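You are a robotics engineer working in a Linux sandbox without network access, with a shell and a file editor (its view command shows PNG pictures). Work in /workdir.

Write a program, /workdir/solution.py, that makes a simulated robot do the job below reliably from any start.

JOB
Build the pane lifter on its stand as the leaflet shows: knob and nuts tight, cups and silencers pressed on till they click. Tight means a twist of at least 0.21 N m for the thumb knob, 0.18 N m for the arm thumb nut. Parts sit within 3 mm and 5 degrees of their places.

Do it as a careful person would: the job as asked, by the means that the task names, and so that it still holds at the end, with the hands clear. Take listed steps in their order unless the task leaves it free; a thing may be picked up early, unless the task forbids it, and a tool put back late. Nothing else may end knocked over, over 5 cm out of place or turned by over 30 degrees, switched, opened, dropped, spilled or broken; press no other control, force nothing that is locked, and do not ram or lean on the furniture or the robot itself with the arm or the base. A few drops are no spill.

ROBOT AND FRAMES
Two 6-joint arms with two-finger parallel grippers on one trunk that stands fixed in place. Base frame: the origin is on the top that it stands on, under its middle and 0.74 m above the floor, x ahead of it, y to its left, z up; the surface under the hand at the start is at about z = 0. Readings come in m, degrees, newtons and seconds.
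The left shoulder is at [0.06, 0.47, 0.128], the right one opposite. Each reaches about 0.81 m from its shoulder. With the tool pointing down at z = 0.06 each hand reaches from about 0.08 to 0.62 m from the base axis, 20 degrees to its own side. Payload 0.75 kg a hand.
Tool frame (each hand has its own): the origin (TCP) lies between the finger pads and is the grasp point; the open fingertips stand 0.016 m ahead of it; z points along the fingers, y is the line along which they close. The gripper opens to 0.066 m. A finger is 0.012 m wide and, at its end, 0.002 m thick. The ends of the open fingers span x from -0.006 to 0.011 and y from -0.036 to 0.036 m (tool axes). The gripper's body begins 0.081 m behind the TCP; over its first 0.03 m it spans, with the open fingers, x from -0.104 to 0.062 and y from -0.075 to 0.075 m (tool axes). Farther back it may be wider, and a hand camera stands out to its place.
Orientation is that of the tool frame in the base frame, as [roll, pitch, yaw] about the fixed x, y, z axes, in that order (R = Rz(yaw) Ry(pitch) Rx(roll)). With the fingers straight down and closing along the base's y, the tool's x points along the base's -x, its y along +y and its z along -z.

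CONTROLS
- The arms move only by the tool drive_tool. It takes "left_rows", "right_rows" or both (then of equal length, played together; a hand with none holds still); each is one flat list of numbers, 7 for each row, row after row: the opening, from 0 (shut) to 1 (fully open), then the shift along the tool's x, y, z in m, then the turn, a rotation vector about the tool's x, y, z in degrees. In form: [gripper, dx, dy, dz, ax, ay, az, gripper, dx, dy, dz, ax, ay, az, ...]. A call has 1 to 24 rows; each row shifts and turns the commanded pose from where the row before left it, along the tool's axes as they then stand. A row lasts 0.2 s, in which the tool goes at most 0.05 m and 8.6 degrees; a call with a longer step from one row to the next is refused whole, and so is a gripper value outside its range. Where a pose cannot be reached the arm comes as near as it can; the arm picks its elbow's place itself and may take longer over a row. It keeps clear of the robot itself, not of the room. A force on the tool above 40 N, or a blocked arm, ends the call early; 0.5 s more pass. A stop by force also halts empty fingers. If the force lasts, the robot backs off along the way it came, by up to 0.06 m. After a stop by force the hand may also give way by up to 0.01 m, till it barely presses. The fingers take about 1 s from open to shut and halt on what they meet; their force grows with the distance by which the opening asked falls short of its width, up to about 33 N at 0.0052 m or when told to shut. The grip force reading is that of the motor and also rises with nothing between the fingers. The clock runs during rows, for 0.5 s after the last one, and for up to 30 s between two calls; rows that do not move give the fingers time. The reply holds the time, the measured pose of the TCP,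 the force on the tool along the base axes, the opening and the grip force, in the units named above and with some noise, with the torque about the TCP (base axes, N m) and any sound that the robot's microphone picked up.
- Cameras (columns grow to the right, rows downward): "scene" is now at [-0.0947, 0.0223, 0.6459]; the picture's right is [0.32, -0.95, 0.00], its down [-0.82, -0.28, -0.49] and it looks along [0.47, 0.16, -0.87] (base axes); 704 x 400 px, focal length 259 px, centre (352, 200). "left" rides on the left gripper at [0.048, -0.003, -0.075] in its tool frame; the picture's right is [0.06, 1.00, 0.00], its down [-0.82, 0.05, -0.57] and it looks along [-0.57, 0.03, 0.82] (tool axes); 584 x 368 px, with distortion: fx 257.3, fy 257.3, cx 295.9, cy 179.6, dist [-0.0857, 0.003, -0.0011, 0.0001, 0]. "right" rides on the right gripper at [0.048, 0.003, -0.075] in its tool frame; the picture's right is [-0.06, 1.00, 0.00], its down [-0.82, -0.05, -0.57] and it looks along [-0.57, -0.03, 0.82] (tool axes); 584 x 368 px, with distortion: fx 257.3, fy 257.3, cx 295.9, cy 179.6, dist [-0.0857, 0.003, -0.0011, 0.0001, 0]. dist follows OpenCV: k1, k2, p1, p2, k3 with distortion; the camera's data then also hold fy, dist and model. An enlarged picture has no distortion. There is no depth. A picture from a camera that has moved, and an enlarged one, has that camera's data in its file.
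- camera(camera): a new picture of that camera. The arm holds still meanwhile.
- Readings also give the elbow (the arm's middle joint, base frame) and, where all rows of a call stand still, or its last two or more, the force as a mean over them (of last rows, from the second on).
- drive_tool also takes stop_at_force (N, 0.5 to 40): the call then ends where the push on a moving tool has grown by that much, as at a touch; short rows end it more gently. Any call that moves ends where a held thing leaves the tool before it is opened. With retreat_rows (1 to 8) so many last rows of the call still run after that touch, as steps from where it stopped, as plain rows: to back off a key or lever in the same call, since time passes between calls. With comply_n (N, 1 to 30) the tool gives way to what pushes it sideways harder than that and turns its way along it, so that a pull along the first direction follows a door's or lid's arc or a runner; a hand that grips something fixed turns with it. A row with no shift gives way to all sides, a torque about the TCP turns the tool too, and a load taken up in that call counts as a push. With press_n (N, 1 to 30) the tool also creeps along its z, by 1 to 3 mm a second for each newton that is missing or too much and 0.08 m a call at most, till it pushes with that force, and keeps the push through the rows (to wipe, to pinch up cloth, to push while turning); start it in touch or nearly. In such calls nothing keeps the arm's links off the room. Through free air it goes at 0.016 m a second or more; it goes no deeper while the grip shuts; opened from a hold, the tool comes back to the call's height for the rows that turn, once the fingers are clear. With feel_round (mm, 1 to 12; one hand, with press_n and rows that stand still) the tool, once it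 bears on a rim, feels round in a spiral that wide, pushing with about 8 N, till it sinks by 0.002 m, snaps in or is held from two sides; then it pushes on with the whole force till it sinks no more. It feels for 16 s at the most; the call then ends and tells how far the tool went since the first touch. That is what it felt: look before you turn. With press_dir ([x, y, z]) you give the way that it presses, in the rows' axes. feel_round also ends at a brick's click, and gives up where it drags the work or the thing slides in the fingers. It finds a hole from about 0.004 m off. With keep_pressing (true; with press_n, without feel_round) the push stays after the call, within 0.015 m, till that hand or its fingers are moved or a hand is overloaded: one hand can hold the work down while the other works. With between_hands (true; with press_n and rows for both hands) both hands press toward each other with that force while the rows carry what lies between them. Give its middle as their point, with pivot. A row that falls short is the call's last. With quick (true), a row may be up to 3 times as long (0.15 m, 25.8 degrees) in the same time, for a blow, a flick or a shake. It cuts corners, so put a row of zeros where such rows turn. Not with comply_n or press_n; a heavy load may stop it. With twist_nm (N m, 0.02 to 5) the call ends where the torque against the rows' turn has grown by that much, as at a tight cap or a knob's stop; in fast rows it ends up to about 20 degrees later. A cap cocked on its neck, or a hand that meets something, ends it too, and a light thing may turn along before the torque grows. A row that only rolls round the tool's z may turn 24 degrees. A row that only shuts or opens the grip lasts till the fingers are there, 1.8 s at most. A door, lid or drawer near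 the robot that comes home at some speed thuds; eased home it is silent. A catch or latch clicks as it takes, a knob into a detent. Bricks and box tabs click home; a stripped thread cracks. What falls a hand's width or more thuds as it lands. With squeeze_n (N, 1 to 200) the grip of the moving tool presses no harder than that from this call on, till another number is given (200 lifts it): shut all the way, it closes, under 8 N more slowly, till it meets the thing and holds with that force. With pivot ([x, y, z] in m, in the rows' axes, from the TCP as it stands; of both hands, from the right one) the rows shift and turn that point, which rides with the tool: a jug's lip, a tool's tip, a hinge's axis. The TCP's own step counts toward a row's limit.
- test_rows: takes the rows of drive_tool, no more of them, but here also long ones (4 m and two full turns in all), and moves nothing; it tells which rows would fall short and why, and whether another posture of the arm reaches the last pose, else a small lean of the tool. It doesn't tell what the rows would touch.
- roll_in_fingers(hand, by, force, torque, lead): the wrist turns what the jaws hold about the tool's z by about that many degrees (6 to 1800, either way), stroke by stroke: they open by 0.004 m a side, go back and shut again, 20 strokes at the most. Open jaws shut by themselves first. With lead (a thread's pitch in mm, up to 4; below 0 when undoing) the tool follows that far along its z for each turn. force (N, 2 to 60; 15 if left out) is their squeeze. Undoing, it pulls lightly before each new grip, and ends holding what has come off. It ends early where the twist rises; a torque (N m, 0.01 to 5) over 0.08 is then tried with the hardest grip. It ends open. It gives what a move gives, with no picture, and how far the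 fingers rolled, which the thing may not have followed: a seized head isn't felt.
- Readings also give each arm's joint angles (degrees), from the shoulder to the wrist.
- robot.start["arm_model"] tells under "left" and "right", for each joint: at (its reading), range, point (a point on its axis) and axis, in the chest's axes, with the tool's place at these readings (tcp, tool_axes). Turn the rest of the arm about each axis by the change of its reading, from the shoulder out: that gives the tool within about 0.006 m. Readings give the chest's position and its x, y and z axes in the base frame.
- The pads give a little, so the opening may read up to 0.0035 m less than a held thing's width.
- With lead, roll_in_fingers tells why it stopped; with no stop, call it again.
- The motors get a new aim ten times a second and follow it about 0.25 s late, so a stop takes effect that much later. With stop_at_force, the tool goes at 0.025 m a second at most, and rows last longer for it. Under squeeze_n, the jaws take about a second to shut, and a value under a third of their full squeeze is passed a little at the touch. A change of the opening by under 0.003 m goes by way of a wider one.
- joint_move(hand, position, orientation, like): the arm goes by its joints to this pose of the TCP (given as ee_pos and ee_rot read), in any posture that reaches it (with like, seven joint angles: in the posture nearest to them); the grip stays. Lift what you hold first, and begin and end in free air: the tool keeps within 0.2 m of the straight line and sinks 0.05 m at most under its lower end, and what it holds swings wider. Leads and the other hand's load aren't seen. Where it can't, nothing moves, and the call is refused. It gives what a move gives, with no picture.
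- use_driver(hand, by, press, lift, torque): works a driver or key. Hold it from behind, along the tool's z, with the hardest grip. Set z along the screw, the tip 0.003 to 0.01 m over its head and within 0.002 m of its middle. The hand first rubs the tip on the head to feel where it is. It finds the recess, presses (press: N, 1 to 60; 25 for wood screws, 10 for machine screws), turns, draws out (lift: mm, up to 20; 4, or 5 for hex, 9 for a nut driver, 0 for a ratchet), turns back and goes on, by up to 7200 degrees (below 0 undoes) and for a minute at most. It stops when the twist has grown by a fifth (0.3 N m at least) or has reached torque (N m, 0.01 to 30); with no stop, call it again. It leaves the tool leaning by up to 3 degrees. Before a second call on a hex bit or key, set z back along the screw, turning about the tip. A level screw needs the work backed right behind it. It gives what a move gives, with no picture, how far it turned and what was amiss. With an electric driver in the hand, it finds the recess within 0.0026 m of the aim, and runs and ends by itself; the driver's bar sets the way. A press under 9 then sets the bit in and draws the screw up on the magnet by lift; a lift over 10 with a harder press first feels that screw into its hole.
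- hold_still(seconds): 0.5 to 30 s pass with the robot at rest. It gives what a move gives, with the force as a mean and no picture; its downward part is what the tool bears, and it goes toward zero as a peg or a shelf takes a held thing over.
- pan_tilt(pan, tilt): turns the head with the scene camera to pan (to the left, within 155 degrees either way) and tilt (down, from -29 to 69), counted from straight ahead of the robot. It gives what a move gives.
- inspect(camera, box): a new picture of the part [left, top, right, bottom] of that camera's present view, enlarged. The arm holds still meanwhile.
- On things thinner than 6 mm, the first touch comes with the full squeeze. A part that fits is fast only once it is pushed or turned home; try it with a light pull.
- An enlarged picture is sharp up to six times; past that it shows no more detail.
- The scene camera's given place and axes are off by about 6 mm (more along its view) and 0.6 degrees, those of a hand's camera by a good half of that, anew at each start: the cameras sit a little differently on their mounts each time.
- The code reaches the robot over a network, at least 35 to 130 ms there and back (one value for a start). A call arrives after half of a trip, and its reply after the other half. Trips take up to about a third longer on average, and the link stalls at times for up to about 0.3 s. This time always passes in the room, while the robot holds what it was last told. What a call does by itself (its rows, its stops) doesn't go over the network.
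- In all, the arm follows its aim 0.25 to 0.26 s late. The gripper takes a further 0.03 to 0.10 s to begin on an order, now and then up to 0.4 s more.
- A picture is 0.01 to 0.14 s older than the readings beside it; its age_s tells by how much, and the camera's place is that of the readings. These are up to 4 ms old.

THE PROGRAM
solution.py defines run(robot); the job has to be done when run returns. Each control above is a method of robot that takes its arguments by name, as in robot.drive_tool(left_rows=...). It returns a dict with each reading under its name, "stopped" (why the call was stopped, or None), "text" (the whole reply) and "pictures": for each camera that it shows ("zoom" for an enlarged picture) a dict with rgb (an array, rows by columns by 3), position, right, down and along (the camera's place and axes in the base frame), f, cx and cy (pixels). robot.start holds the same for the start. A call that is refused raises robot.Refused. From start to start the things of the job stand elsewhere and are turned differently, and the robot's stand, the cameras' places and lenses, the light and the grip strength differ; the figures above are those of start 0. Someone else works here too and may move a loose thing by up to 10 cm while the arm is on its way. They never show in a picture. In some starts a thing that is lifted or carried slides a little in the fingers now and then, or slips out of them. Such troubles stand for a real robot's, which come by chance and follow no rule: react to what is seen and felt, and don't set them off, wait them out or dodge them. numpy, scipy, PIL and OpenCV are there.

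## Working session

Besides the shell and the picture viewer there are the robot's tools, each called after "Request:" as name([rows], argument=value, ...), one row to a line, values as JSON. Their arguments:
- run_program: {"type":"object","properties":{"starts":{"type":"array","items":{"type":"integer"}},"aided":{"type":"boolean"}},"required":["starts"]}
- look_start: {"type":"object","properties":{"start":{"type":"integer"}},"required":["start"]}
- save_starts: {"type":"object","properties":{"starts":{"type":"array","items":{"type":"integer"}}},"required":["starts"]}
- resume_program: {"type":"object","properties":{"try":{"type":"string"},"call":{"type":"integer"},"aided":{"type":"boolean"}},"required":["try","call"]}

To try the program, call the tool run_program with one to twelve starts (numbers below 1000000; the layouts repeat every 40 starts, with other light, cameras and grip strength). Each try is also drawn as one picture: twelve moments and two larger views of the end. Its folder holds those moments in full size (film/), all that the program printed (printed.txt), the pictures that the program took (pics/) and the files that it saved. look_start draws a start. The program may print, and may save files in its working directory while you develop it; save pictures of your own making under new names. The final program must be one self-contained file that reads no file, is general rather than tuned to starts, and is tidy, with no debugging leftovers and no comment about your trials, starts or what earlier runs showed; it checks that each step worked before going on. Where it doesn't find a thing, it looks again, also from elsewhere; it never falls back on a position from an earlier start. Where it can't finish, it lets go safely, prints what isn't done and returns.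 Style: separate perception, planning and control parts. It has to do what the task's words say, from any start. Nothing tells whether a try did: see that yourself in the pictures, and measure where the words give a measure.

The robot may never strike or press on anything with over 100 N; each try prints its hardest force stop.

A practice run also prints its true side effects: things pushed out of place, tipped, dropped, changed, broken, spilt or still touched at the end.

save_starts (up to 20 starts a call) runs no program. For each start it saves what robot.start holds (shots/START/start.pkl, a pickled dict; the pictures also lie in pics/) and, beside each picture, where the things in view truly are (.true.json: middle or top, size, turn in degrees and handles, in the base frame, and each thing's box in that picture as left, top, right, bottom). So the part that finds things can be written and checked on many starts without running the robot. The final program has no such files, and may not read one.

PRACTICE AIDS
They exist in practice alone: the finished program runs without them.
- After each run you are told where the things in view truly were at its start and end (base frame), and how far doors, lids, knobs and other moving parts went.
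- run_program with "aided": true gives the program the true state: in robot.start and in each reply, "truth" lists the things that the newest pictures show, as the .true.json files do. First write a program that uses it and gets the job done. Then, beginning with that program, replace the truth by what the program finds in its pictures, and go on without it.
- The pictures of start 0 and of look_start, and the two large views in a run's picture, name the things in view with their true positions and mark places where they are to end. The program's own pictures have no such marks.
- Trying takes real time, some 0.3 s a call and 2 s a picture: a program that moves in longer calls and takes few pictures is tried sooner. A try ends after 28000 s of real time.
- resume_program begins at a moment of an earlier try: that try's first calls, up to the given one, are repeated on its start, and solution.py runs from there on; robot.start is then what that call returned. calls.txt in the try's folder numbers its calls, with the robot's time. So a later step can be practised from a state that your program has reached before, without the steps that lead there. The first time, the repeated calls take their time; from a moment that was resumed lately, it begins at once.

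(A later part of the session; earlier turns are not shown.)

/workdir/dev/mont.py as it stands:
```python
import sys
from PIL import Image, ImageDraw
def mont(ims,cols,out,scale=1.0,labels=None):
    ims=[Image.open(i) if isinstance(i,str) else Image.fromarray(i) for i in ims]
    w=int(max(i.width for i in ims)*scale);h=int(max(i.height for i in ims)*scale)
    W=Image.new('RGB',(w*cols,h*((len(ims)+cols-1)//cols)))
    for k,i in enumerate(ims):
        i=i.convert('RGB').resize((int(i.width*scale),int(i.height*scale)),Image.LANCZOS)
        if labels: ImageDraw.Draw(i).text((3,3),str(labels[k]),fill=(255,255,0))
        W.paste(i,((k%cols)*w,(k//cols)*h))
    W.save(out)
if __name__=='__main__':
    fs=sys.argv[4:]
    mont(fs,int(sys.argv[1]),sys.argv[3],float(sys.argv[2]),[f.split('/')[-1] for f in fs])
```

```bash
cd /workdir && cat parts/c_vision.py
```

```text
# ======================================================================================
# Perception: one picture
# ======================================================================================

def camera_pose(picture):
    axes = np.c_[picture["right"], picture["down"], picture["along"]]
    return frame(picture["position"], Rotation.from_matrix(axes).as_matrix())


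class View:
    """A picture freed of distortion, with its colours judged against the green of the table."""

    def __init__(self, picture):
        self.given_pose = camera_pose(picture)
        self.focal = picture["f"]
        self.centre = np.array([picture["cx"], picture["cy"]]) - 0.5
        self.size = np.array(picture["rgb"].shape[1::-1])
        self.rgb = self.undistorted(picture)
        smooth = cv2.GaussianBlur(self.rgb.astype(np.float32), (0, 0), 0.8)
        logs = np.log(smooth + 6)
        cast = (logs[..., 0] + logs[..., 2]) / 2 - logs[..., 1]
        warmth = (logs[..., 0] - logs[..., 2]) / 2
        shade = logs.mean(2)
        green = (cast < -0.13) & (cast > -0.4) & (np.abs(warmth) < 0.22) & (shade > 4.1)
        if green.sum() < 200:
            green = cast <= np.quantile(cast, 0.05)
        level = np.median(shade[green])
        cast, warmth, self.shade = cast - np.median(cast[green]), warmth - np.median(warmth[green]), shade - level
        plain = np.abs(warmth) < 0.28
        self.colours = {"red": (warmth >= 0.28) & (cast > 0.3), "yellow": (warmth >= 0.28) & (cast < 0.15),
                        "blue": warmth <= -0.28, "neutral": plain & ((cast > 0.115) | (self.shade < -0.95))}
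        self.table = (np.abs(warmth) < 0.11) & ~self.colours["neutral"]
        tones = np.sqrt(smooth * (160 / math.exp(level)) + 6)
        self.tones = (2 * tones - tones.mean(2, keepdims=True)).astype(np.float32)

    def undistorted(self, picture):
        if "dist" not in picture:
            return picture["rgb"]
        ideal = np.array([[self.focal, 0, self.centre[0]], [0, self.focal, self.centre[1]], [0, 0, 1]])
        lens = ideal.copy()
        lens[1, 1] = picture.get("fy", self.focal)
        maps = cv2.initUndistortRectifyMap(lens, np.array(picture["dist"], float), None, ideal,
                                           tuple(self.size.tolist()), cv2.CV_32FC1)
        return cv2.remap(picture["rgb"], *maps, cv2.INTER_CUBIC, borderMode=cv2.BORDER_REPLICATE)

    def project(self, points):
        return points[..., :2] / np.maximum(points[..., 2:], 4 * MM) * self.focal + self.centre

    def contains(self, points, border=3):
        pixels = self.project(points)
        return (points[:, 2] > 20 * MM) & np.all((pixels > border) & (pixels < self.size - 1 - border), axis=1)

    def on_level(self, camera, pixels, height):
        """Where the sight lines through the pixels meet a level plane."""
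        rays = np.c_[(np.atleast_2d(pixels) - self.centre) / self.focal, np.ones(np.size(pixels) // 2)] @ camera[:3, :3].T
        return camera[:3, 3] + rays * (height - camera[2, 3]) / np.minimum(rays[:, 2:], -0.05)

    def motion(self, pose, points):
        """How the pixels of a shape's points move with a small step of its pose."""
        seen = apply(pose, points)
        slopes = np.zeros((len(points), 2, 3))
        slopes[:, 0, 0] = slopes[:, 1, 1] = 1
        slopes[:, :, 2] = -seen[:, :2] / seen[:, 2:]
        slopes = slopes * (self.focal / seen[:, 2, None, None]) @ pose[:3, :3]
        return np.concatenate([slopes, np.cross(points[:, None], slopes)], axis=2)

    def paint(self, mask, solids, pose, corner=(0, 0)):
        """Fills the outline of the solids in a mask whose top left pixel is the given corner of the picture."""
        for solid in solids:
            points = apply(pose, solid.corners)
            if points[:, 2].max() > 20 * MM:
                pixels = np.clip(self.project(points) - corner, -2e4, 2e4)
                cv2.fillConvexPoly(mask, cv2.convexHull(np.round(pixels * 8).astype(np.int32)), 1, shift=3)
        return mask

    def nearest_edges(self, pixels, normals, reach):
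        """The distance along each normal to the likeliest edge within reach, and how clear that edge is."""
        steps = np.arange(-math.ceil(reach) - 1, math.ceil(reach) + 1.1, 0.5)
        across = pixels[:, None] + steps[:, None] * normals[:, None]
        profile = 0
        for side in (-1.2, 0, 1.2):
            grid = (across + side * normals[:, None, ::-1] * (-1, 1)).astype(np.float32)
            profile = profile + cv2.remap(self.tones, grid, None, cv2.INTER_CUBIC, borderMode=cv2.BORDER_REPLICATE) / 3
        slope, steps = np.linalg.norm(profile[:, 2:] - profile[:, :-2], axis=2), steps[1:-1]
        peaks = np.zeros(slope.shape, bool)
        peaks[:, 1:-1] = (slope[:, 1:-1] >= slope[:, 2:]) & (slope[:, 1:-1] > slope[:, :-2])
        merit = peaks * slope / (slope + 0.8) * np.exp(-(steps / reach) ** 2)
        best = np.clip(merit.argmax(1), 1, len(steps) - 2)
        before, top, after = (slope[np.arange(len(pixels)), best + k] for k in (-1, 0, 1))
        offsets = steps[best] + 0.25 * np.clip((before - after) / np.minimum(before - 2 * top + after, -1e-6), -1, 1)
        return offsets, peaks.any(1) * np.clip((top - 0.15) / 0.6, 0, 1)

    def edge_maps(self, low, high, blur):
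        """For eight directions, how near each pixel of a window is to an edge that faces that way."""
        window = self.tones[low[1]:high[1], low[0]:high[0]]
        dx, dy = (cv2.Sobel(window, cv2.CV_32F, *order) / 8 for order in ((1, 0), (0, 1)))
        xx, xy, yy = (dx * dx).sum(2), (dx * dy).sum(2), (dy * dy).sum(2)
        maps = []
        for angle in np.arange(8) * math.pi / 8:
            cos, sin = math.cos(angle), math.sin(angle)
            energy = np.maximum(cos * cos * xx + 2 * cos * sin * xy + sin * sin * yy, 0)
            strength = (energy / (energy + 0.15) * (energy / (xx + yy + 1e-9)) ** 4).astype(np.float32)
            maps.append(cv2.GaussianBlur(cv2.dilate(strength, np.ones((blur, blur), np.uint8)), (0, 0), blur / 3))
        return np.array(maps)


@dataclass
class Match:
    pose: np.ndarray          # of the shape, in the camera's frame
    information: np.ndarray   # how sharply the edges fix a step of that pose
    pull: np.ndarray          # and how they still pull on it
    quality: float            # the share of the expected edge points that were found
    points: int


class Matcher:
    """Lays a shape on a picture by its edges. Poses are in the camera's frame; screens are (shape, pose, margin)."""

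    ENOUGH = 10

    def __init__(self, view, shape, screens=()):
        self.view, self.shape, self.screens = view, shape, screens

    def visible(self, pose, points):
        seen = apply(pose, points)
        shown = self.view.contains(seen)
        for shape, place, margin in self.screens:
            if shown.any():
                back = inverse(place)
                shown[shown] = ~shape.hides(back[:3, 3], apply(back, seen[shown]), margin)
        return shown

    def samples(self, pose, spacing=3.5):
        """Edge points of the shape that should show, their pixels and the edges' normals in the picture."""
        points, tangents = self.shape.edges(inverse(pose)[:3, 3], spacing / self.view.focal)
        shown = self.visible(pose, points)
        points, tangents = points[shown], tangents[shown]
        pixels = self.view.project(apply(pose, points))
        along = unit(self.view.project(apply(pose, points + 0.1 * MM * tangents)) - pixels)
        return points, pixels, along[:, ::-1] * (1, -1)

    def search(self, pose, covariance):
        """Tries a grid of poses along the three ways in which the outline may have moved most."""
        points, pixels, normals = self.samples(pose)
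        if len(points) < self.ENOUGH:
            return None
        every = len(points) // 160 + 1
        points, pixels, normals = points[::every], pixels[::every], normals[::every]
        root = np.linalg.cholesky(covariance)
        motion = self.view.motion(pose, points).reshape(-1, 6) @ root
        _, spreads, ways = np.linalg.svd(motion, full_matrices=False)
        spreads, ways = spreads[:3] / math.sqrt(len(points)), ways[:3]
        if spreads[0] < 1.2:
            return pose
        step = max(1.5, np.prod(np.maximum(spreads, 1.5)) ** (1 / 3) / 4, spreads[0] / 16)
        axes = [np.arange(-int(3 * spread / step), int(3 * spread / step) + 1) * step / spread for spread in spreads]
        grid = np.stack(np.meshgrid(*axes), -1).reshape(-1, 3)
        grid = grid[(grid ** 2).sum(1) < 10]
        moved = np.round(pixels.ravel() + grid @ ways @ motion.T).astype(np.int32).reshape(len(grid), -1, 2)
        moved = np.clip(moved, 0, self.view.size - 1)
        low, high = np.maximum(moved.min((0, 1)) - 4, 0), moved.max((0, 1)) + 5
        maps = self.view.edge_maps(low, high, round(step))
        facing = np.round(np.arctan2(normals[:, 1], normals[:, 0]) * 8 / math.pi).astype(int) % 8
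        scores = maps[facing, moved[..., 1] - low[1], moved[..., 0] - low[0]].mean(1) - 0.006 * (grid ** 2).sum(1)
        return pose @ nudge(root @ (grid[scores.argmax()] @ ways))

    def fit(self, expected, covariance):
        """The best pose near the expected one, or None where too little of the shape shows."""
        pose = self.search(expected, covariance)
        if pose is None:
            return None
        prior = np.linalg.inv(covariance)
        for reach in (3, 2, 2) if pose is expected else (5, 3, 2, 2):
            points, pixels, normals = self.samples(pose)
            if len(points) < self.ENOUGH:
                return None
            offsets, clarity = self.view.nearest_edges(pixels, normals, reach)
            targets = pixels + normals * offsets[:, None]
            for _ in range(3):
                errors = ((targets - self.view.project(apply(pose, points))) * normals).sum(1)
                slopes = np.einsum("ni,nij->nj", normals, self.view.motion(pose, points))
                weights = 3 / (1 + len(points) / 80) * clarity / (1 + (3 * errors / reach) ** 2) ** 2
                information = slopes.T @ (slopes * weights[:, None])
                pull = slopes.T @ (weights * errors)
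                step = np.linalg.solve(information + prior, pull + prior @ difference(pose, expected))
                pose = pose @ nudge(step)
        quality = np.mean((np.abs(errors) < 1) & (clarity > 0.25))
        return Match(pose, information, pull - information @ step, quality, len(points))

    def share(self, mask, pose, points):
        """The share of the points that fall on a mask, or None where most of them are hidden."""
        shown = self.visible(pose, points)
        if shown.mean() < 0.3:
            return None
        columns, rows = np.round(self.view.project(apply(pose, points[shown]))).astype(int).T
        return mask[rows, columns].mean()


@dataclass
class Sighting:
    kind: Kind
    rest: str
    pose: np.ndarray          # in the base frame
    score: float
    match: Match = None


class Finder:
    """Finds things that lie on the table: patches of colour are compared with each kind's outline, then its edges."""

    def __init__(self, view, camera, screens):
        self.view, self.camera, self.screens = view, camera, screens
        self.to_camera = inverse(camera)
        self.taken = np.zeros(view.size[::-1], np.uint8)
        for shape, pose, _ in screens:
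            view.paint(self.taken, shape.solids, pose)

    def patches(self):
        """Connected patches of one colour with table around them, as (area, colour, corner, mask)."""
        free = cv2.dilate(self.taken, np.ones((3, 3), np.uint8)) == 0
        neutral, dark = self.view.colours["neutral"], self.view.shade < -0.6
        masks = list(self.view.colours.items()) + [("neutral", neutral & dark), ("neutral", neutral & ~dark)]
        for colour, mask in masks:
            mask = cv2.morphologyEx((mask & free).astype(np.uint8), cv2.MORPH_OPEN, np.ones((3, 3), np.uint8))
            _, labels, boxes, _ = cv2.connectedComponentsWithStats(mask)
            for label, (left, top, width, height, area) in enumerate(boxes[1:], 1):
                low, high = np.array([left, top]), np.array([left + width, top + height])
                if area < 20 or low.min() < 1 or np.any(high >= self.view.size):
                    continue
                border = max(width, height) // 2 + 4
                low, high = np.maximum(low - border, 0), high + border
                window = np.s_[low[1]:high[1], low[0]:high[0]]
                patch = (labels[window] == label).astype(np.uint8)
                cv2.drawContours(patch, cv2.findContours(patch, cv2.RETR_EXTERNAL, cv2.CHAIN_APPROX_SIMPLE)[0], -1, 1, -1)
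                around = cv2.dilate(patch, np.ones((9, 9), np.uint8)) > patch
                if self.view.table[window][around].mean() > 0.3:
                    yield area, colour, low, patch

    def overlap(self, kind, pose, corner, patch):
        solids = kind.shape.solids if kind.is_round else kind.shape.solids[:kind.painted]
        outline = self.view.paint(np.zeros_like(patch), solids, self.to_camera @ pose, corner)
        return (outline & patch).sum() / (outline | patch).sum()

    def best_outline(self, kind, rest, corner, patch):
        """The place and turn in which the kind, resting that way, covers the patch best."""
        pixels = np.argwhere(patch)[:, ::-1] + corner
        middle = apply(kind.rests[rest], kind.middle)
        spots = self.view.on_level(self.camera, pixels[::len(pixels) // 200 + 1], middle[2])
        size = math.sqrt(len(pixels)) / self.view.focal * np.linalg.norm(spots.mean(0) - self.camera[:3, 3])
        if not 0.4 < size / kind.radius < 2.6:
            return None
        way = np.linalg.eigh(np.cov(spots[:, :2].T))[1][:, 1]
        upright = abs(kind.rests[rest][2, 2]) > 0.99
        turns = np.arange(1 if upright and kind.is_round else 12) * math.pi / 6
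        poses = [flat(*spots.mean(0)[:2], 0, math.atan2(way[1], way[0]) + yaw) @ kind.rests[rest] for yaw in turns]
        return max((Sighting(kind, rest, pose, self.overlap(kind, pose, corner, patch)) for pose in poses),
                   key=lambda sighting: sighting.score)

    def confirm(self, sighting, corner, patch):
        """Fits the sighting's edges and scores it by outline, edges and brightness."""
        kind = sighting.kind
        pixel = np.linalg.norm(sighting.pose[:3, 3] - self.camera[:3, 3]) / self.view.focal / MM
        slack = pixel + 0.06 * kind.radius / MM
        covariance = table_scatter(kind.rests[sighting.rest], (slack, slack, 0.3), (0.5, 0.5, 6))
        sighting.match = Matcher(self.view, kind.shape, self.screens).fit(self.to_camera @ sighting.pose, covariance)
        if sighting.match is None:
            sighting.score = 0
            return sighting
        sighting.pose = self.camera @ sighting.match.pose
        shade = np.median(self.view.shade[tuple((np.argwhere(patch) + corner[::-1]).T)])
        sighting.score = (self.overlap(kind, sighting.pose, corner, patch) + 0.6 * sighting.match.quality
                          - abs(shade - np.clip(shade, *kind.shade)) + 0.08 * (sighting.rest == "upright"))
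        return sighting

    def find(self, kinds, wanted):
        """Sightings of the given kinds whose places pass the test `wanted`."""
        sightings = []
        for _, colour, corner, patch in self.patches():
            if not wanted(self.view.on_level(self.camera, np.argwhere(patch).mean(0)[::-1] + corner, 10 * MM)[0]):
                continue
            guesses = [self.best_outline(kind, rest, corner, patch)
                       for kind in kinds if kind.colour == colour for rest in kind.rests]
            guesses = sorted((guess for guess in guesses if guess and guess.score > 0.45), key=lambda guess: -guess.score)
            sightings += [self.confirm(guess, corner, patch) for guess in guesses[:6] if guess.score > guesses[0].score - 0.25]
        found = []
        for sighting in sorted(sightings, key=lambda sighting: -sighting.score - sighting.kind.radius):
            outline = self.view.paint(np.zeros_like(self.taken), sighting.kind.shape.solids, sighting.match.pose) \
                if sighting.score > 0.95 else None
            if outline is not None and self.taken[outline > 0].mean() < 0.4:
                self.taken |= outline
                found.append(sighting)
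        return found

    def find_leaflet(self):
        """Tries places for the leaflet's foot, which has paper above it and table before and beside it."""
        along = np.linspace(-0.195, 0.195, 12)
        on_paper = [(0.006, y, 0.012) for y in along] + [(0.015, y, 0.03) for y in (-0.2, 0.2)] * 2
        on_table = [(-0.012, y, 0) for y in along] + [(x, y, 0) for x in (0.005, 0.015, 0.025) for y in (-0.23, 0.23)]
        paper = self.view.colours["neutral"] & (self.view.shade > -0.2)
        places = np.mgrid[0.2:0.8:0.01, -0.45:0.45:0.01, 0:1].reshape(3, -1).T
        best = Sighting(LEAFLET, "upright", np.eye(4), 0.0)
        for yaw in np.arange(-24, 25, 3) * DEGREE:
            votes = []
            for marks, mask in ((on_paper, paper), (on_table, self.view.table)):
                pixels = self.view.project(apply(self.to_camera, places[:, None] + apply(flat(0, 0, 0, yaw), marks)))
                pixels = np.clip(np.round(pixels).astype(int), 0, self.view.size - 1)
                votes.append(mask[pixels[..., 1], pixels[..., 0]].mean(1))
            scores = votes[0] * votes[1]
            if scores.max() > best.score:
                best.pose, best.score = flat(*places[scores.argmax()], yaw), scores.max()
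        if best.score > 0.6:
            covariance = scatter(np.array([8, 8, 0.5]), np.array([0.5, 3, 2]))
            best.match = Matcher(self.view, LEAFLET.shape, self.screens).fit(self.to_camera @ best.pose, covariance)
        if best.match is None:
            return None
        best.pose = self.camera @ best.match.pose
        return best


def table_scatter(rest, shift, spin):
    """The covariance, in its own axes, of a thing that rests that way and may shift and turn in the table's axes."""
    back = adjoint(inverse(rest))
    return back @ scatter(np.array(shift), np.array(spin)) @ back.T
```

```bash
cd /workdir && cat parts/d_world.py; cat dev/v2.py; cat dev/ex0.py
```

```text
# ======================================================================================
# Perception: where everything is
# ======================================================================================

class Node:
    """A frame whose pose on its parent is known only roughly."""

    size = 6

    def __init__(self, parent, local):
        self.parent, self.local = parent, local

    def pose(self):
        return self.local if self.parent is None else self.parent.pose() @ self.local

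    def twists(self):
        """How the frame moves, in the base frame, with each of its unknowns."""
        return adjoint(self.pose())

    def correct(self, step):
        self.local = self.local @ nudge(step)


class Joints(Node):
    """An arm's joints: each truly stands off its reading by an offset, and gives way under the arm's weight."""

    size = 12

    def __init__(self, parent, linkage, readings):
        super().__init__(parent, None)
        self.linkage, self.errors = linkage, np.zeros(12)
        self.set(readings)

    def set(self, readings):
        self.readings, self.load = readings, self.linkage.weight(readings)
        self.correct(0)

    def hidden(self, load):
        return self.errors[:6] + self.errors[6:] * load

    def correct(self, step):
        self.errors += step
        self.local, self.points, self.axes = self.linkage.chain(self.readings + self.hidden(self.load))

    def twists(self):
        twists = adjoint(self.parent.pose()) @ np.r_[np.cross(self.points, self.axes).T, self.axes.T]
        return np.c_[twists, twists * self.load]


class Body(Node):
    """A thing. Its state is loose, held, mounted, fixed or robot."""

    def __init__(self, kind, parent, local, state, rest="upright", score=0.0):
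        super().__init__(parent, local)
        self.kind, self.state, self.rest, self.score = kind, state, rest, score
        self.misses = 0

    def grip_point(self):
        return apply(self.pose(), self.kind.grip_point)


class Estimate:
    """An extended Kalman filter over the unknowns of all nodes."""

    MODEL_ERROR = scatter(0.15, 0.15)

    def __init__(self):
        self.priors, self.spans, self.covariance = {}, {}, np.zeros((0, 0))

    def add(self, node, covariance):
        count = len(self.covariance)
        self.priors[node], self.spans[node] = covariance, slice(count, count + node.size)
        self.covariance = np.pad(self.covariance, (0, node.size))
        self.loosen(node, covariance)
        return node

    def remove(self, node):
        span, start = self.spans.pop(node), 0
        del self.priors[node]
        self.covariance = np.delete(np.delete(self.covariance, span, 0), span, 1)
        for other in self.spans:
            self.spans[other], start = slice(start, start + other.size), start + other.size

    def loosen(self, node, covariance, keep=1.0):
        span = self.spans[node]
        self.covariance[span] *= keep
        self.covariance[:, span] *= keep
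        self.covariance[span, span] += covariance

    def restart(self):
        """Keeps the present values, but with the first uncertainty."""
        for node, covariance in self.priors.items():
            self.loosen(node, covariance, keep=0.0)

    def expect(self, body, camera):
        """The body's pose as the camera should see it, its covariance, and its slopes by the unknowns."""
        slopes = np.zeros((6, len(self.covariance)))
        for node, sign in ((body, 1), (camera, -1)):
            while node is not None:
                slopes[:, self.spans[node]] += sign * node.twists()
                node = node.parent
        slopes = adjoint(inverse(body.pose())) @ slopes
        return inverse(camera.pose()) @ body.pose(), slopes @ self.covariance @ slopes.T + self.MODEL_ERROR, slopes

    def update(self, body, camera, match):
        expected, covariance, slopes = self.expect(body, camera)
        prior = np.linalg.inv(covariance)
        after = np.linalg.inv(prior + match.information)
        gain = self.covariance @ slopes.T @ prior
        step = gain @ after @ (match.pull + match.information @ difference(expected, match.pose))
        goal = expected @ nudge(slopes @ step)
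        for _ in range(2):
            for node, span in self.spans.items():
                node.correct(step[span])
            step = gain @ difference(inverse(camera.pose()) @ body.pose(), goal)
        self.covariance -= gain @ (covariance - after) @ gain.T
        self.covariance = (self.covariance + self.covariance.T) / 2


class Arm:
    """What is known of one arm. Joint angles are always those that the robot reads."""

    SWAY = scatter(0.35, 0.12)      # what the model of the joints leaves unexplained in any one posture

    def __init__(self, side, start, estimate):
        self.side, self.estimate = side, estimate
        self.linkage = Linkage(start["arm_model"][side], np.array(start["chest position"]))
        tool = self.read_pose(start)
        self.mount = inverse(tool) @ camera_pose(start["pictures"][side])
        self.width = start[side + "_gripper_width"]
        self.held = None
        self.pictured = self.linkage.inverse(tool)
        errors = np.diag(np.radians([2.0] * 6 + [0, 0.1, 0.1, 0.3, 0.3, 0]) ** 2)
        self.base = estimate.add(Node(None, np.eye(4)), scatter(4, 0.3, self.linkage.shoulder))
        self.joints = estimate.add(Joints(self.base, self.linkage, self.pictured), errors)
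        self.sway = estimate.add(Node(self.joints, np.eye(4)), self.SWAY)
        self.camera = estimate.add(Node(self.sway, self.mount), scatter(3, 0.4))
        self.fingers = estimate.add(Node(self.sway, np.eye(4)), scatter(0.8, 0.2))

    def read_pose(self, reply):
        axes = Rotation.from_euler("xyz", reply[self.side + "_ee_rot"], degrees=True).as_matrix()
        return frame(reply[self.side + "_ee_pos"], axes)

    def take(self, reply):
        """Takes over the readings of a reply. The pose is read more finely than the joints, so it is preferred."""
        coarse = self.linkage.from_readings(reply[self.side + "_joint angles"])
        fine = self.linkage.inverse(self.read_pose(reply))
        self.joints.set(fine if fine is not None and np.abs(fine - coarse).max() < 2 * DEGREE else coarse)
        self.width = reply[self.side + "_gripper_width"]

    def aim(self, given_pose):
        """Makes ready for a picture of the hand's camera."""
        joints = self.linkage.inverse(given_pose @ inverse(self.mount))
        if joints is not None and np.abs(joints - self.joints.readings).max() < 90 * DEGREE:
            self.joints.set(joints)
        keep = 0.95 * math.exp(-np.linalg.norm(self.joints.readings - self.pictured) / 0.6)
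        self.estimate.loosen(self.sway, (1 - keep ** 2) * self.SWAY, keep)
        self.sway.local = nudge(keep * difference(np.eye(4), self.sway.local))
        self.pictured = self.joints.readings

    @property
    def readings(self):
        return self.joints.readings

    def tool(self, joints=None):
        """Where the fingers truly are, now or at other joint angles."""
        if joints is None:
            return self.fingers.pose()
        true = joints + self.joints.hidden(self.linkage.weight(joints))
        return self.base.local @ self.linkage.forward(true) @ self.sway.local @ self.fingers.local

    def joints_for(self, tool):
        """The joint angles that put the fingers at a pose, or None."""
        true = self.linkage.inverse(inverse(self.base.local) @ tool @ inverse(self.sway.local @ self.fingers.local))
        return None if true is None else true - self.joints.hidden(self.linkage.weight(true))


class World:
    """The arms, the cameras and the things, as all pictures so far show them."""

    GOOD = 0.5                       # the least share of a thing's edges that a picture has to show
    ON_TABLE = ((20, 20, 0), (0, 0, 15))

    def __init__(self, start):
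        self.estimate = Estimate()
        self.arms = {side: Arm(side, start, self.estimate) for side in ("left", "right")}
        self.head = self.estimate.add(Node(None, np.eye(4)), scatter(0.5, 0.05))
        self.scene = self.estimate.add(Node(self.head, np.eye(4)), scatter(np.array([6, 6, 10]), 0.7))
        self.bodies, self.history = [], []
        self.add(Body(POLE, None, np.eye(4), "robot"), np.zeros((6, 6)))
        for arm in self.arms.values():
            self.add(Body(ARM_BASE, None, flat(*arm.linkage.shoulder[:2]), "robot"), np.zeros((6, 6)))

    def add(self, body, covariance):
        self.bodies.append(body)
        return self.estimate.add(body, covariance)

    def forget(self, body):
        for child in [other for other in self.bodies if other.parent is body]:
            self.forget(child)
        for arm in self.arms.values():
            arm.held = None if arm.held is body else arm.held
        self.bodies.remove(body)
        self.estimate.remove(body)

    def move(self, body, parent, local, state, covariance):
        """Puts a body on another parent; what was known of its place no longer counts."""
        body.parent, body.local, body.state, body.misses = parent, local, state, 0
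        self.estimate.loosen(body, covariance, keep=0.0)
        for arm in self.arms.values():
            arm.held = body if parent is arm.fingers else None if arm.held is body else arm.held

    def things(self, kind=None, state=None):
        return [body for body in self.bodies if kind in (None, body.kind) and state in (None, body.state)]

    def within_reach(self, point):
        spans = [np.linalg.norm(point[:2] - arm.linkage.shoulder[:2]) for arm in self.arms.values()]
        return min(spans) < 0.74 and point[0] > -0.2

    def aim(self, given_pose, arm):
        """The camera node for a picture of an arm's camera, or of the scene camera."""
        if arm is not None:
            arm.aim(given_pose)
            return arm.camera
        self.head.local = given_pose
        self.estimate.loosen(self.head, self.estimate.priors[self.head], keep=0.0)
        return self.scene

    def screens(self, arm, fingers, body=None):
        """What may hide the body, or anything, from the camera of an arm or from the scene camera."""
        to_camera = inverse((arm.camera if arm else self.scene).pose())
        screens = [(fingers, to_camera @ arm.tool(), 0.8 * MM)] if arm else []
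        target = None if body is None else apply(to_camera @ body.pose(), body.kind.middle)
        for other in self.bodies:
            if other is not body:
                pose = to_camera @ other.pose()
                if target is not None:
                    middle = apply(pose, other.kind.middle)
                    nearest = target * np.clip(middle @ target / (target @ target), 0, 1)
                    if np.linalg.norm(middle - nearest) > other.kind.radius + body.kind.radius:
                        continue
                screens.append((other.kind.shape, pose, 1.0 * MM if other.state == "held" else -0.4 * MM))
        return screens

    def observe(self, view, arm=None):
        """Corrects the estimate by a picture. Returns the match of each body that it shows."""
        camera = self.aim(view.given_pose, arm)
        fingers = finger_shape(arm.width) if arm else None
        found = {}
        if arm and arm.held is None and arm.width > 25 * MM:
            match = Matcher(view, fingers).fit(*self.estimate.expect(arm.fingers, camera)[:2])
            if match and match.quality > 0.6:
                self.estimate.update(arm.fingers, camera, match)
                found[arm.fingers] = match
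        for body in self.in_sight(view, arm, camera):
            match = self.examine(body, camera, Matcher(view, body.kind.shape, self.screens(arm, fingers, body)))
            if match:
                self.estimate.update(body, camera, match)
                found[body] = match
        if self.history is not None:
            self.history.append((view.given_pose, arm, arm and arm.readings, found))
        return found

    def in_sight(self, view, arm, camera):
        """The bodies that are worth a fit, those that fill most of the picture first."""
        to_camera, sizes = inverse(camera.pose()), {}
        for body in self.bodies:
            points = apply(to_camera @ body.pose(), body.kind.core)
            size = body.kind.radius * view.focal / np.linalg.norm(points.mean(0)) * view.contains(points).mean()
            if body.state == "held":
                size = 1000 * (arm is not None and body is arm.held)
            if body.state != "robot" and body.kind is not LEAFLET and size > 7:
                sizes[body] = size
        return sorted(sizes, key=lambda body: -sizes[body])

    def examine(self, body, camera, matcher):
        """The body's match, if the picture shows it. Counts a miss where its place shows something else."""
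        view, kind = matcher.view, body.kind
        expected, covariance, _ = self.estimate.expect(body, camera)
        match = matcher.fit(expected, covariance)
        if match and match.quality > self.GOOD:
            share = matcher.share(view.colours[kind.colour], match.pose, kind.core)
            if share is None or share > 0.4:
                body.misses = 0
                return match
        if match and (matcher.share(view.table, expected, kind.core) or 0) > 0.7:
            body.misses += 1
        return None

    def discover(self, view, arm=None, kinds=KINDS):
        """Adds the things that an observed picture shows and that aren't known yet."""
        camera = arm.camera if arm else self.scene
        fingers = finger_shape(arm.width + 2 * MM) if arm else None
        found = []
        if LEAFLET in kinds:
            found = [Finder(view, camera.pose(), self.screens(arm, fingers)).find_leaflet()]
        else:
            kinds = [kind for kind in kinds if kind.count or not self.things(kind)]
            found = Finder(view, camera.pose(), self.screens(arm, fingers)).find(kinds, self.within_reach)
        bodies = []
        for sighting in filter(None, found):
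            kind = sighting.kind
            body = Body(kind, None, sighting.pose, "loose" if kind.count else "fixed", sighting.rest, sighting.score)
            bodies.append(self.add(body, table_scatter(kind.rests[body.rest], *self.ON_TABLE)))
            self.estimate.update(body, camera, sighting.match)
            if self.history is not None:
                self.history[-1][3][body] = sighting.match
        return bodies

    def settle(self):
        """Goes through the first pictures again, now that the arms' large errors are known."""
        for _ in range(2):
            self.estimate.restart()
            for given_pose, arm, readings, found in self.history:
                if arm:
                    arm.joints.set(readings)
                camera = self.aim(given_pose, arm)
                for body, match in found.items():
                    if body in self.estimate.spans:
                        self.estimate.update(body, camera, match)
        self.history = None
import sys,pickle,time,json,glob; sys.path.insert(0,'/workdir/dev')
from prog import *
from mont import mont
np.set_printoptions(precision=2,suppress=True,linewidth=200)
def overlay(W,v,arm=None,found=None,k=1):
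    im=cv2.resize(v.rgb,None,fx=k,fy=k,interpolation=cv2.INTER_CUBIC); cam=arm.camera if arm else W.scene; C=inverse(cam.pose()); F=finger_shape(arm.width) if arm else None
    items=[(b,b.kind.shape,W.screens(arm,F,b)) for b in W.bodies]+([(arm.fingers,F,[])] if arm else [])
    for b,sh,sc in items:
        u=Matcher(v,sh,sc).samples(C@b.pose(),3)[1]
        ok=found is None or b in found
        for x in u: im[int((x[1]+.5)*k),int((x[0]+.5)*k)]=(255,0,255) if ok else (0,255,255)
        if len(u) and isinstance(b,Body) and b.state!='robot':
            p=(u.mean(0)*k+[10,-6]).astype(int); t=b.kind.name.split()[-1][:3]+('' if b.rest=='upright' else '-'+b.rest[:2])+(' %.2f'%found[b].quality if found and b in found else '')
            cv2.putText(im,t,tuple(p.tolist()),cv2.FONT_HERSHEY_SIMPLEX,.35,(255,255,0),1)
    return im
if __name__=='__main__':
    ims=[]
    for s in range(20):
        S=pickle.load(open(f'shots/{s}/start.pkl','rb')); t=time.time()
        W=World(S); v=View(S['pictures']['scene']); W.observe(v); W.discover(v,kinds=[LEAFLET]); W.discover(v,kinds=[STAND]); W.discover(v)
        st=W.things(STAND); lf=W.things(LEAFLET); line=f'{s} {time.time()-t:.1f}s '
        if st:
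            P=st[0].pose(); line+=f'stand {P[:2,3]*1000} {np.degrees(wrap(heading(P))):.0f} sc{st[0].score:.2f} d={min(np.hypot(P[0,3]-.06,P[1,3]-y) for y in(.47,-.47)):.3f} '
        if lf: line+=f'leaf {lf[0].pose()[:2,3]*1000} {np.degrees(heading(lf[0].pose())):.0f} {lf[0].score:.2f} '
        print(line,[len(W.things(k)) for k in KINDS])
        if s in(11,16): ims.append(overlay(W,v,k=2))
    mont(ims,1,'pics/b.png',1)
import sys; sys.path.insert(0,'/workdir/dev')
from kin0 import *
from lib0 import Hand, down
CAL,ITEMS=pickle.load(open('/workdir/dev/cal1.pkl','rb'))
FP,FX=pickle.load(open('/workdir/dev/finger.pkl','rb'))
ST=pickle.load(open('/workdir/shots/1/start.pkl','rb'))
STAND=flat(.26061,.03004,0,np.radians(.1))
LOG=[]
class Cal(Hand):
    def __init__(s,robot,h):
        Hand.__init__(s,robot,h); s.K=Kin(ST['arm_model'][h]); s.x=CAL[h]
        M=inverse(read_pose(ST,h))@View(ST['pictures'][h]).pose; x=FX[(1,h)]
        s.M=M; s.toolcam=frame(x[:3])@M@frame((0,0,0),turn(x[3:]))
        s.g=min(1,robot.start[h+'_gripper_width']/0.066)
    def q(s): return np.radians(s.r[s.h+'_joint angles'])[IDX]
    def true(s,T=None):
        T=read_pose(s.r,s.h) if T is None else T; q=s.K.ik(T,s.K.ik(T,s.q()))
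        return cam(s.K,s.x,dict(qq=q,tau=s.K.tau(q),F=s.K.fk(q),Tt=T,M=s.M))@inverse(s.toolcam)
    def toread(s,W):
        T=W.copy()
        for _ in range(4): T=T@inverse(s.true(T))@W
        return T
    def move(s,W,**k):
        return s.go(s.toread(W),still=0,**k)
    def servo(s,W,n=5,tol=.0005,tolz=.001,first=True):
        T=s.toread(W)
        if first: s.go(T,still=0)
        for i in range(n):
            e=T[:3,3]-read_pose(s.r,s.h)[:3,3]; w=turn_vector(T[:3,:3]@read_pose(s.r,s.h)[:3,:3].T)
            if np.hypot(*e[:2])<tol and abs(e[2])<tolz: break
            s.go(frame(s.cmd[:3,3]+0.7*e,turn(0.5*w)@s.cmd[:3,:3]),still=0)
    def by(s,d,n=None,**k):
        return s.play(s.rows(shifted(s.cmd,d),n=n),**k)
    def grip(s,g,**k):
        s.g=g; return s.play([[g,0,0,0,0,0,0]],**k)
    def say(s,tag,ref=None,text=False):
        W=s.true(); p=W[:3,3] if ref is None else apply(inverse(ref),W[:3,3]); r=s.r; h=s.h
        print(f"{r['time']:.0f} {tag}: p{p*1000} tilt{np.degrees(W[:2,2])} w{r[h+'_gripper_width']*1000:.1f} g{r[h+'_grasp_force']} F{r[h+'_ft_force']} c-r{(s.cmd[:3,3]-r[h+'_ee_pos'])*1000}")
        if text:
            print('   ',' | '.join(l for l in r['text'].split('\n') if l.strip() and not l.startswith(('left_','right_','time','chest','head','stopped')) and 'joints allow' not in l))
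    def pic(s,tag):
        p=s.robot.camera(camera=s.h)['pictures'][s.h]; LOG.append(dict(tag=tag,h=s.h,pic=p,r={k:v for k,v in s.r.items()},W=s.true())); pickle.dump(LOG,open('log.pkl','wb'))
def grasp(A,xy,yaw,z,open_=1.0,squeeze=None,dx=0.003):
    W=down([xy[0],xy[1],z],yaw)@frame((-dx,0,0))
    A.g=open_; A.move(shifted(W,[0,0,.08])); A.move(shifted(W,[0,0,.03])); A.servo(shifted(W,[0,0,.008]),2,tolz=.002); A.by([0,0,-.005],n=2); A.servo(W,first=False); A.say('pre',flat(*xy))
    A.grip(0,**({'squeeze_n':squeeze} if squeeze else {})); A.say('shut',flat(*xy),True); return A.true()
SHP={k:make(k,p) for k,p in pickle.load(open('/workdir/dev/ba_out.pkl','rb'))[0].items()}
def fingers(w):
    out=[]
    for sg in(-1,1):
        c=[(9.3,0,15),(9.3,2,15),(-.4,0,15),(-.4,2,15),(-22.7,6.3,-45),(21,6.3,-45),(21,28,-45),(-22.7,28,-45)]
        out.append(Shape().hull([(x,sg*(y+w*500),z) for x,y,z in c]).hull([(x,sg*(y+w*500),z) for x in(-25,22) for y in(6,60) for z in(-22,-70)]))
    return [(s,np.eye(4)) for s in out]
def inhand(A,kind,G,tag):
    A.pic(tag); v=View(LOG[-1]['pic']); F=fingers(A.r[A.h+'_gripper_width']); best=None
    S=np.diag(np.r_[.003,.001,.003,.02,.08,.02]**2); Ad=adjoint(inverse(A.toolcam)@frame((0.004,0,.012))); Cov=Ad@S@Ad.T
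    for a in (0,-6,6):
        G0=frame((0.004,0,.012),turn([0,np.radians(a),0]))@frame((-0.004,0,-.012))@G
        C,q,n=refine(v,A.toolcam,[(SHP[kind],G0)]+F,Cov,(12,8,5,3,2,2))
        if best is None or q*n>best[0]: best=(q*n,q,A.toolcam@inverse(C)@G0)
    d=best[2]@inverse(G); print(f'  {tag} inhand q{best[1]:.2f} origin',(best[2][:3,3]-G[:3,3])*1000,'rot',np.degrees(turn_vector(d[:3,:3])))
    LOG[-1]['pic']['rgb']=overlay(v,A.toolcam,[(SHP[kind],best[2])]+F); pickle.dump(LOG,open('log.pkl','wb'))
    return best[2]
SAG=np.radians([0,-.16,-.15,0,-.3,0]); B0=np.radians([.1,.2,.2,.08,.2,.17]); B1=np.radians([0,.09,.085,0,.05,0])
def jm(s,T):
    s.r=s.robot.joint_move(hand=s.h,position=[float(x) for x in T[:3,3]],orientation=[float(x) for x in Rotation.from_matrix(T[:3,:3]).as_euler('xyz',degrees=True)]); s.cmd=T.copy()
    if s.r['stopped']: print('JM STOP',s.r['stopped'])
def qnow(s): return s.K.ik(read_pose(s.r,s.h),s.q())
def reach(s,W,n=6,tol=.0005,tolz=.001,use='jm',verbose=False):
    T=s.toread(W); errs=[]
    if not hasattr(s,'edge'): s.edge=np.zeros((2,6))
    for i in range(n):
        q=qnow(s); qd=s.K.ik(T,s.K.ik(T,q)); d=qd-q; tau=s.K.tau(qd); band=B0+B1*np.abs(tau)
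        lo=SAG*tau-band+s.edge[0]; hi=SAG*tau+band+s.edge[1]; want=np.abs(d)>np.radians(.04)
        keep=np.clip(s.K.ik(s.cmd,q)-q,lo+.4*band,hi-.4*band)
        aim=qd+np.where(want,np.where(d>0,hi,lo),keep)
        if use=='jm': jm(s,s.K.fk(aim))
        else: s.go(s.K.fk(aim),still=0)
        r=qd-qnow(s); g=0.6 if np.abs(d).max()<np.radians(3) else 0.2
        s.edge[1]+=g*np.clip(r,-.005,.005)*(want&(d>0)); s.edge[0]+=g*np.clip(r,-.005,.005)*(want&(d<0))
        e=read_pose(s.r,s.h)[:3,3]-T[:3,3]; errs.append(e*1000)
        if np.hypot(*e[:2])<tol and abs(e[2])<tolz: break
    if verbose: print('  reach',' '.join('%.1f/%.1f'%(np.hypot(*e[:2]),e[2]) for e in errs))
    return errs
Cal.jm=jm; Cal.reach=reach
def grasp(A,xy,yaw,z,open_=1.0,squeeze=None,dx=0.004,use='jm'):
    W=down([xy[0],xy[1],z],yaw)@frame((-dx,0,0))
    A.g=open_; A.move(shifted(W,[0,0,.08])); A.reach(shifted(W,[0,0,.03]),1); A.reach(shifted(W,[0,0,.008]),1,use=use); A.reach(W,verbose=True,use=use,tol=.0007)
    A.grip(0,**({'squeeze_n':squeeze} if squeeze else {})); A.say('shut',flat(*xy)); return A.true()
def place(A,P,G,tag,hover,press=8,feel=4,err=(0,0),use='jm'):
    W=P@inverse(G); V=shifted(W,[err[0],err[1],0]); ref=flat(*W[:3,3])
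    A.move(shifted(V,[0,0,hover+.04])); A.reach(shifted(V,[0,0,hover+.012]),1); A.reach(shifted(V,[0,0,hover+.003]),verbose=True,use=use); A.say('hover',ref); A.pic(tag+' hover')
    A.play([[0,0,0,0,0,0,0]]*3,press_n=press,feel_round=feel); A.cmd=read_pose(A.r,A.h); A.say('felt',ref,True); A.pic(tag+' felt')
    return ref
def fetch(A,i,yaw,z,open_=.8,rel=True,dx=.004):
    k,x=ITEMS[i]; P=flat(x[0],x[1],0,x[2] if rel else np.radians(yaw))
    T=grasp(A,x[:2],np.degrees(x[2])*rel+yaw,z,open_,dx=dx); G=inverse(T)@P; G[1,3]=0
    A.by([0,0,.06],n=4); A.by([0,0,.1],n=3); return inhand(A,k,G,k+' lift')
def leave(A,g,ref,tag):
    A.grip(g); A.say('open',ref); A.by([0,0,.07],n=4); A.pic(tag+' up')
def sync(A): A.jm(shifted(read_pose(A.r,A.h),[0,0,.03]))
def roll(A,deg,step=24,**k):
    n=int(np.ceil(abs(deg)/step)); A.play([[A.g,0,0,0,0,0,deg/n]]*n,**k)
    A.cmd=read_pose(A.r,A.h) if A.r['stopped'] else A.cmd@frame((0,0,0),turn([0,0,np.radians(deg)]))
def rs(A,tag,ref):
    W=A.true(); r=A.r; h=A.h
    print(f"{r['time']:.0f} {tag}: p{apply(inverse(ref),W[:3,3])*1000} roll{r[h+'_joint angles'][6]} err{np.degrees(difference(read_pose(r,h),A.cmd)[5]):.1f} w{r[h+'_gripper_width']*1000:.1f} g{r[h+'_grasp_force']} Tz{r[h+'_ft_torque'][2]}",*[r[k] for k in r if 'sound' in k or 'heard' in k])
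Hand.play.__defaults__
def orbit(A,deg,centre,step=24,**k):
    pv=apply(inverse(A.true()),[*centre,A.true()[2,3]]); pv[2]=0
    n=int(np.ceil(abs(deg)/step)); A.play([[A.g,0,0,0,0,0,deg/n]]*n,pivot=[float(x) for x in pv],quick=True,**k)
    A.cmd=read_pose(A.r,A.h) if A.r['stopped'] else A.cmd@frame(pv)@frame((0,0,0),turn([0,0,np.radians(deg)]))@frame(-pv)
def rs(A,tag,ref):
    W=A.true(); r=A.r; h=A.h; c=apply(inverse(W),ref[:3,3])*1000
    print(f"{r['time']:.0f} {tag}: c{c[:2].round(1)} z{(W[2,3]-ref[2,3])*1000:.1f} roll{r[h+'_joint angles'][6]} err{np.degrees(difference(read_pose(r,h),A.cmd)[5]):.1f} w{r[h+'_gripper_width']*1000:.1f} g{r[h+'_grasp_force']} Tz{r[h+'_ft_torque'][2]}",*[(k,r[k]) for k in r if not k.startswith(('left','right','chest','head','pict','text','time','stopped','stops','truth'))])
def screw(R,ref,wopen,n=10,sq=12):
    for i in range(n):
        orbit(R,150-R.r[R.h+'_joint angles'][6],ref[:2,3],twist_nm=.1); rs(R,'turn',ref)
        if R.r['stopped']: break
        z=R.true()[2,3]
        R.grip(wopen/.066); orbit(R,-300,ref[:2,3])
        W=R.true(); W=down([*ref[:2,3],z],np.degrees(heading(W))+180)@frame((-.004,0,0)); R.reach(W,2,tol=.001)
        R.grip(0,squeeze_n=sq); rs(R,'grip',ref)
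        if i%3==0: R.pic('grip')
def centre(A,**k):
    q=qnow(A); A.go(A.K.fk(q+SAG*A.K.tau(q)),still=0,**k)
def regrip(R,ref,wopen,z,sq,back=-150):
    centre(R); R.grip(wopen/.066); orbit(R,back-R.r[R.h+'_joint angles'][6],ref[:2,3]); rs(R,'back',ref)
    W=R.true(); W=down([*ref[:2,3],z],np.degrees(heading(W))+180)@frame((-.004,0,0)); R.reach(W,2,tol=.0012,tolz=.002); centre(R)
    R.grip(0,squeeze_n=sq); rs(R,'grip',ref)
def tru(A,name):
    r=A.robot.camera(camera=A.h); t=[x for x in r['truth'] if x['name']==name]
    if not t: t=[x for x in A.robot.camera(camera='scene')['truth'] if x['name']==name]
    t=min(t,key=lambda x:np.linalg.norm(np.array(x['centre'])-A.true()[:3,3])) if t else None
    print('      true',t and (t['centre'],t['yaw'],t['tilt']))
def jcentre(A):
    q=qnow(A); A.jm(A.K.fk(q+SAG*A.K.tau(q)))
def regrip2(R,ref,wopen,z,back=-165,dx=.003):
    R.grip(wopen/.066); roll(R,back-R.r[R.h+'_joint angles'][6]); rs(R,'back',ref)
    W=R.true(); W=down([*ref[:2,3],z],np.degrees(heading(W))+180)@frame((-dx,0,0)); e=W[:3,3]-R.true()[:3,3]
    if np.hypot(*e[:2])>.0018 or abs(e[2])>.003: R.reach(W,3,tol=.001,tolz=.002,verbose=True); jcentre(R)
    R.grip(0,squeeze_n=200); rs(R,'grip',ref)
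def fetch_lean(A,i,lean,z,open_,dx=.004):
    k,x=ITEMS[i]; sh=np.array([.06,.47 if A.h=='left' else -.47]); az=np.arctan2(*(x[:2]-sh)[::-1]); P=flat(x[0],x[1],0,az)
    W=down([x[0],x[1],z],np.degrees(az),0,-lean)@frame((-dx,0,-.015))
    A.g=open_; A.move(shifted(W,[0,0,.08])); A.reach(shifted(W,[0,0,.03]),1); A.reach(shifted(W,[0,0,.008]),1); A.reach(W,verbose=True,tol=.0007); A.grip(0); A.say('shut',flat(*x[:2])); G=inverse(A.true())@P; G[1,3]=0
    A.by([0,0,.06],n=4); A.by([0,0,.1],n=3); return inhand(A,k,G,k+' lift')
def place(A,P,G,tag,hover,press=8,feel=4,err=(0,0),use='jm'):
    W=P@inverse(G); V=shifted(W,[err[0],err[1],0]); ref=flat(*W[:3,3])
    A.move(shifted(V,[0,0,hover+.04])); A.reach(shifted(V,[0,0,hover+.012]),1); A.reach(shifted(V,[0,0,hover+.003]),verbose=True,use=use); A.say('hover',ref); A.pic(tag+' hover')
    A.play([[0,0,0,0,0,0,0]]*3,press_n=press,feel_round=feel,press_dir=[float(x) for x in -A.cmd[2,:3]]); A.cmd=read_pose(A.r,A.h); A.say('felt',ref,True); A.pic(tag+' felt')
    return ref
def high(A,W,z=.25):
    T=A.true(); 
    if T[2,3]<z: A.by([0,0,z-T[2,3]])
    A.move(frame([*W[:2,3],max(z,W[2,3])],W[:3,:3]))
def rollto(A,deg,**k):
    sg=-1 if A.h=='left' else 1
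    roll(A,deg-sg*A.r[A.h+'_joint angles'][6],**k)
def regrip3(R,ref,wopen,z,back=-160,dx=.003):
    R.grip(wopen/.066); rollto(R,back); rs(R,'back',ref)
    W=R.true(); W=down([*ref[:2,3],z],np.degrees(heading(W))+180)@frame((-dx,0,0)); e=W[:3,3]-R.true()[:3,3]
    if np.hypot(*e[:2])>.0018 or abs(e[2])>.003: R.reach(W,3,tol=.001,tolz=.002,verbose=True); jcentre(R)
    R.grip(0,squeeze_n=200); rs(R,'grip',ref)
def extra(A): return [(k,A.r[k]) for k in A.r if not k.startswith(('left','right','chest','head','pict','text','time','stopped','stops','truth','arm_m'))]
def descend(A,W,zs,tag=''):
    out=[]
    for z in zs:
        e=A.reach(shifted(W,[0,0,z/1000]),1)[-1]; out.append('%g:(%.1f %.1f %.1f)'%(z,*e))
        if extra(A): out.append(str(extra(A)))
    print('  desc',tag,' '.join(out))
def ontop(A,W):
    A.reach(shifted(W,[0,0,.0]),verbose=True)
```

```bash
cd /workdir && cat dev/lib0.py dev/mont.py dev/show.py dev/v1.py; ls runs | head -60; ls shots/0 shots/0/pics start0 start0/pics
```

```text
import numpy as np, time, pickle
from scipy.spatial.transform import Rotation as Rot
def T_of(p,R):
    T=np.eye(4); T[:3,:3]=R; T[:3,3]=p; return T
def read_pose(r,h):
    return T_of(r[h+'_ee_pos'],Rot.from_euler('xyz',r[h+'_ee_rot'],degrees=True).as_matrix())
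def down(p,yaw,tx=0,ty=0):
    R=Rot.from_euler('z',yaw,degrees=True).as_matrix()@np.diag([-1.,1,-1])@Rot.from_euler('xy',[tx,ty],degrees=True).as_matrix()
    return T_of(p,R)
class Hand:
    def __init__(s,robot,h):
        s.robot=robot; s.h=h; s.cmd=read_pose(robot.start,h); s.g=1.0; s.r=robot.start
    def rows(s,T,step=0.045,ang=8.3,n=None):
        d=T[:3,3]-s.cmd[:3,3]; w=Rot.from_matrix(s.cmd[:3,:3].T@T[:3,:3]).as_rotvec()
        n=n or max(1,int(np.ceil(max(np.linalg.norm(d)/step,np.degrees(np.linalg.norm(w))/ang))))
        R=s.cmd[:3,:3]; out=[]
        for i in range(n):
            out.append([s.g,*(R.T@d/n),*np.degrees(w/n)]); R=R@Rot.from_rotvec(w/n).as_matrix()
        s.cmd=T.copy(); return out
    def play(s,rows,**k):
        for i in range(0,len(rows),24):
            s.r=s.robot.drive_tool(**{s.h+'_rows':[float(x) for r in rows[i:i+24] for x in r]},**k)
            if s.r['stopped']: print('STOP',s.r['stopped'].replace('; the commanded pose is now the measured one',' [sync]')[8:]); break
        return s.r
    def go(s,T,still=1,**k):
        return s.play(s.rows(T)+[[s.g,0,0,0,0,0,0]]*still,**k)
def slim(r):
    return {k:v for k,v in r.items() if k not in('text',)}
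import sys
from PIL import Image, ImageDraw
def mont(ims,cols,out,scale=1.0,labels=None):
    ims=[Image.open(i) if isinstance(i,str) else Image.fromarray(i) for i in ims]
    w=int(max(i.width for i in ims)*scale);h=int(max(i.height for i in ims)*scale)
    W=Image.new('RGB',(w*cols,h*((len(ims)+cols-1)//cols)))
    for k,i in enumerate(ims):
        i=i.convert('RGB').resize((int(i.width*scale),int(i.height*scale)),Image.LANCZOS)
        if labels: ImageDraw.Draw(i).text((3,3),str(labels[k]),fill=(255,255,0))
        W.paste(i,((k%cols)*w,(k//cols)*h))
    W.save(out)
if __name__=='__main__':
    fs=sys.argv[4:]
    mont(fs,int(sys.argv[1]),sys.argv[3],float(sys.argv[2]),[f.split('/')[-1] for f in fs])
import sys,pickle; sys.path.insert(0,'/workdir/dev')
from mont import mont
L=pickle.load(open(sys.argv[1]+'/log.pkl','rb'))
if len(sys.argv)>4: L=L[slice(*[int(x) if x else None for x in sys.argv[4].split(':')])]
mont([e['pic']['rgb'] for e in L],int(sys.argv[2]),'/workdir/pics/b.png',float(sys.argv[3]),[e['tag'] for e in L])
import sys,pickle,time,json; sys.path.insert(0,'/workdir/dev')
from prog import *
from mont import mont
def classes(v):
    im=np.zeros((*v.size[::-1],3),np.uint8); im[v.table]=(0,90,0)
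    for k,c in dict(red=(255,0,0),yellow=(255,255,0),blue=(0,0,255),neutral=(200,200,200)).items(): im[v.colours[k]]=c
    im[v.colours['neutral']&(v.shade<-.6)]=(60,60,60); im[v.colours['neutral']&(v.shade>.05)]=255
    return im
if __name__=='__main__':
    ims=[]
    for s in (2,11,16):
        S=pickle.load(open(f'shots/{s}/start.pkl','rb'))
        for c in('scene','right'):
            t=time.time(); v=View(S['pictures'][c]); print(time.time()-t); ims+=[classes(v)]
    mont(ims,2,'pics/b.png',1)
002_start1
003_start1
004_start1
005_start1
006_start1
006_start13
006_start4
006_start7
007_start1
008_start1
009_start1
009_start13
010_start1
011_start1
012_start1
013_start1
014_start1
014_start13
014_start4
015_start1
016_start1
017_start1
018_start1
019_start1
020_start1
021_start1
022_start1
023_start1
024_start1
025_start1
026_start1
027_start1
028_start1
029_start1
030_start1
031_start1
shots/0:
pics
start.pkl

shots/0/pics:
000_left.json
000_left.png
000_left.true.json
000_right.json
000_right.png
000_right.true.json
000_scene.json
000_scene.png
000_scene.true.json

start0:
pics

start0/pics:
000_left.json
000_left.png
000_right.json
000_right.png
000_scene.json
000_scene.png
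```

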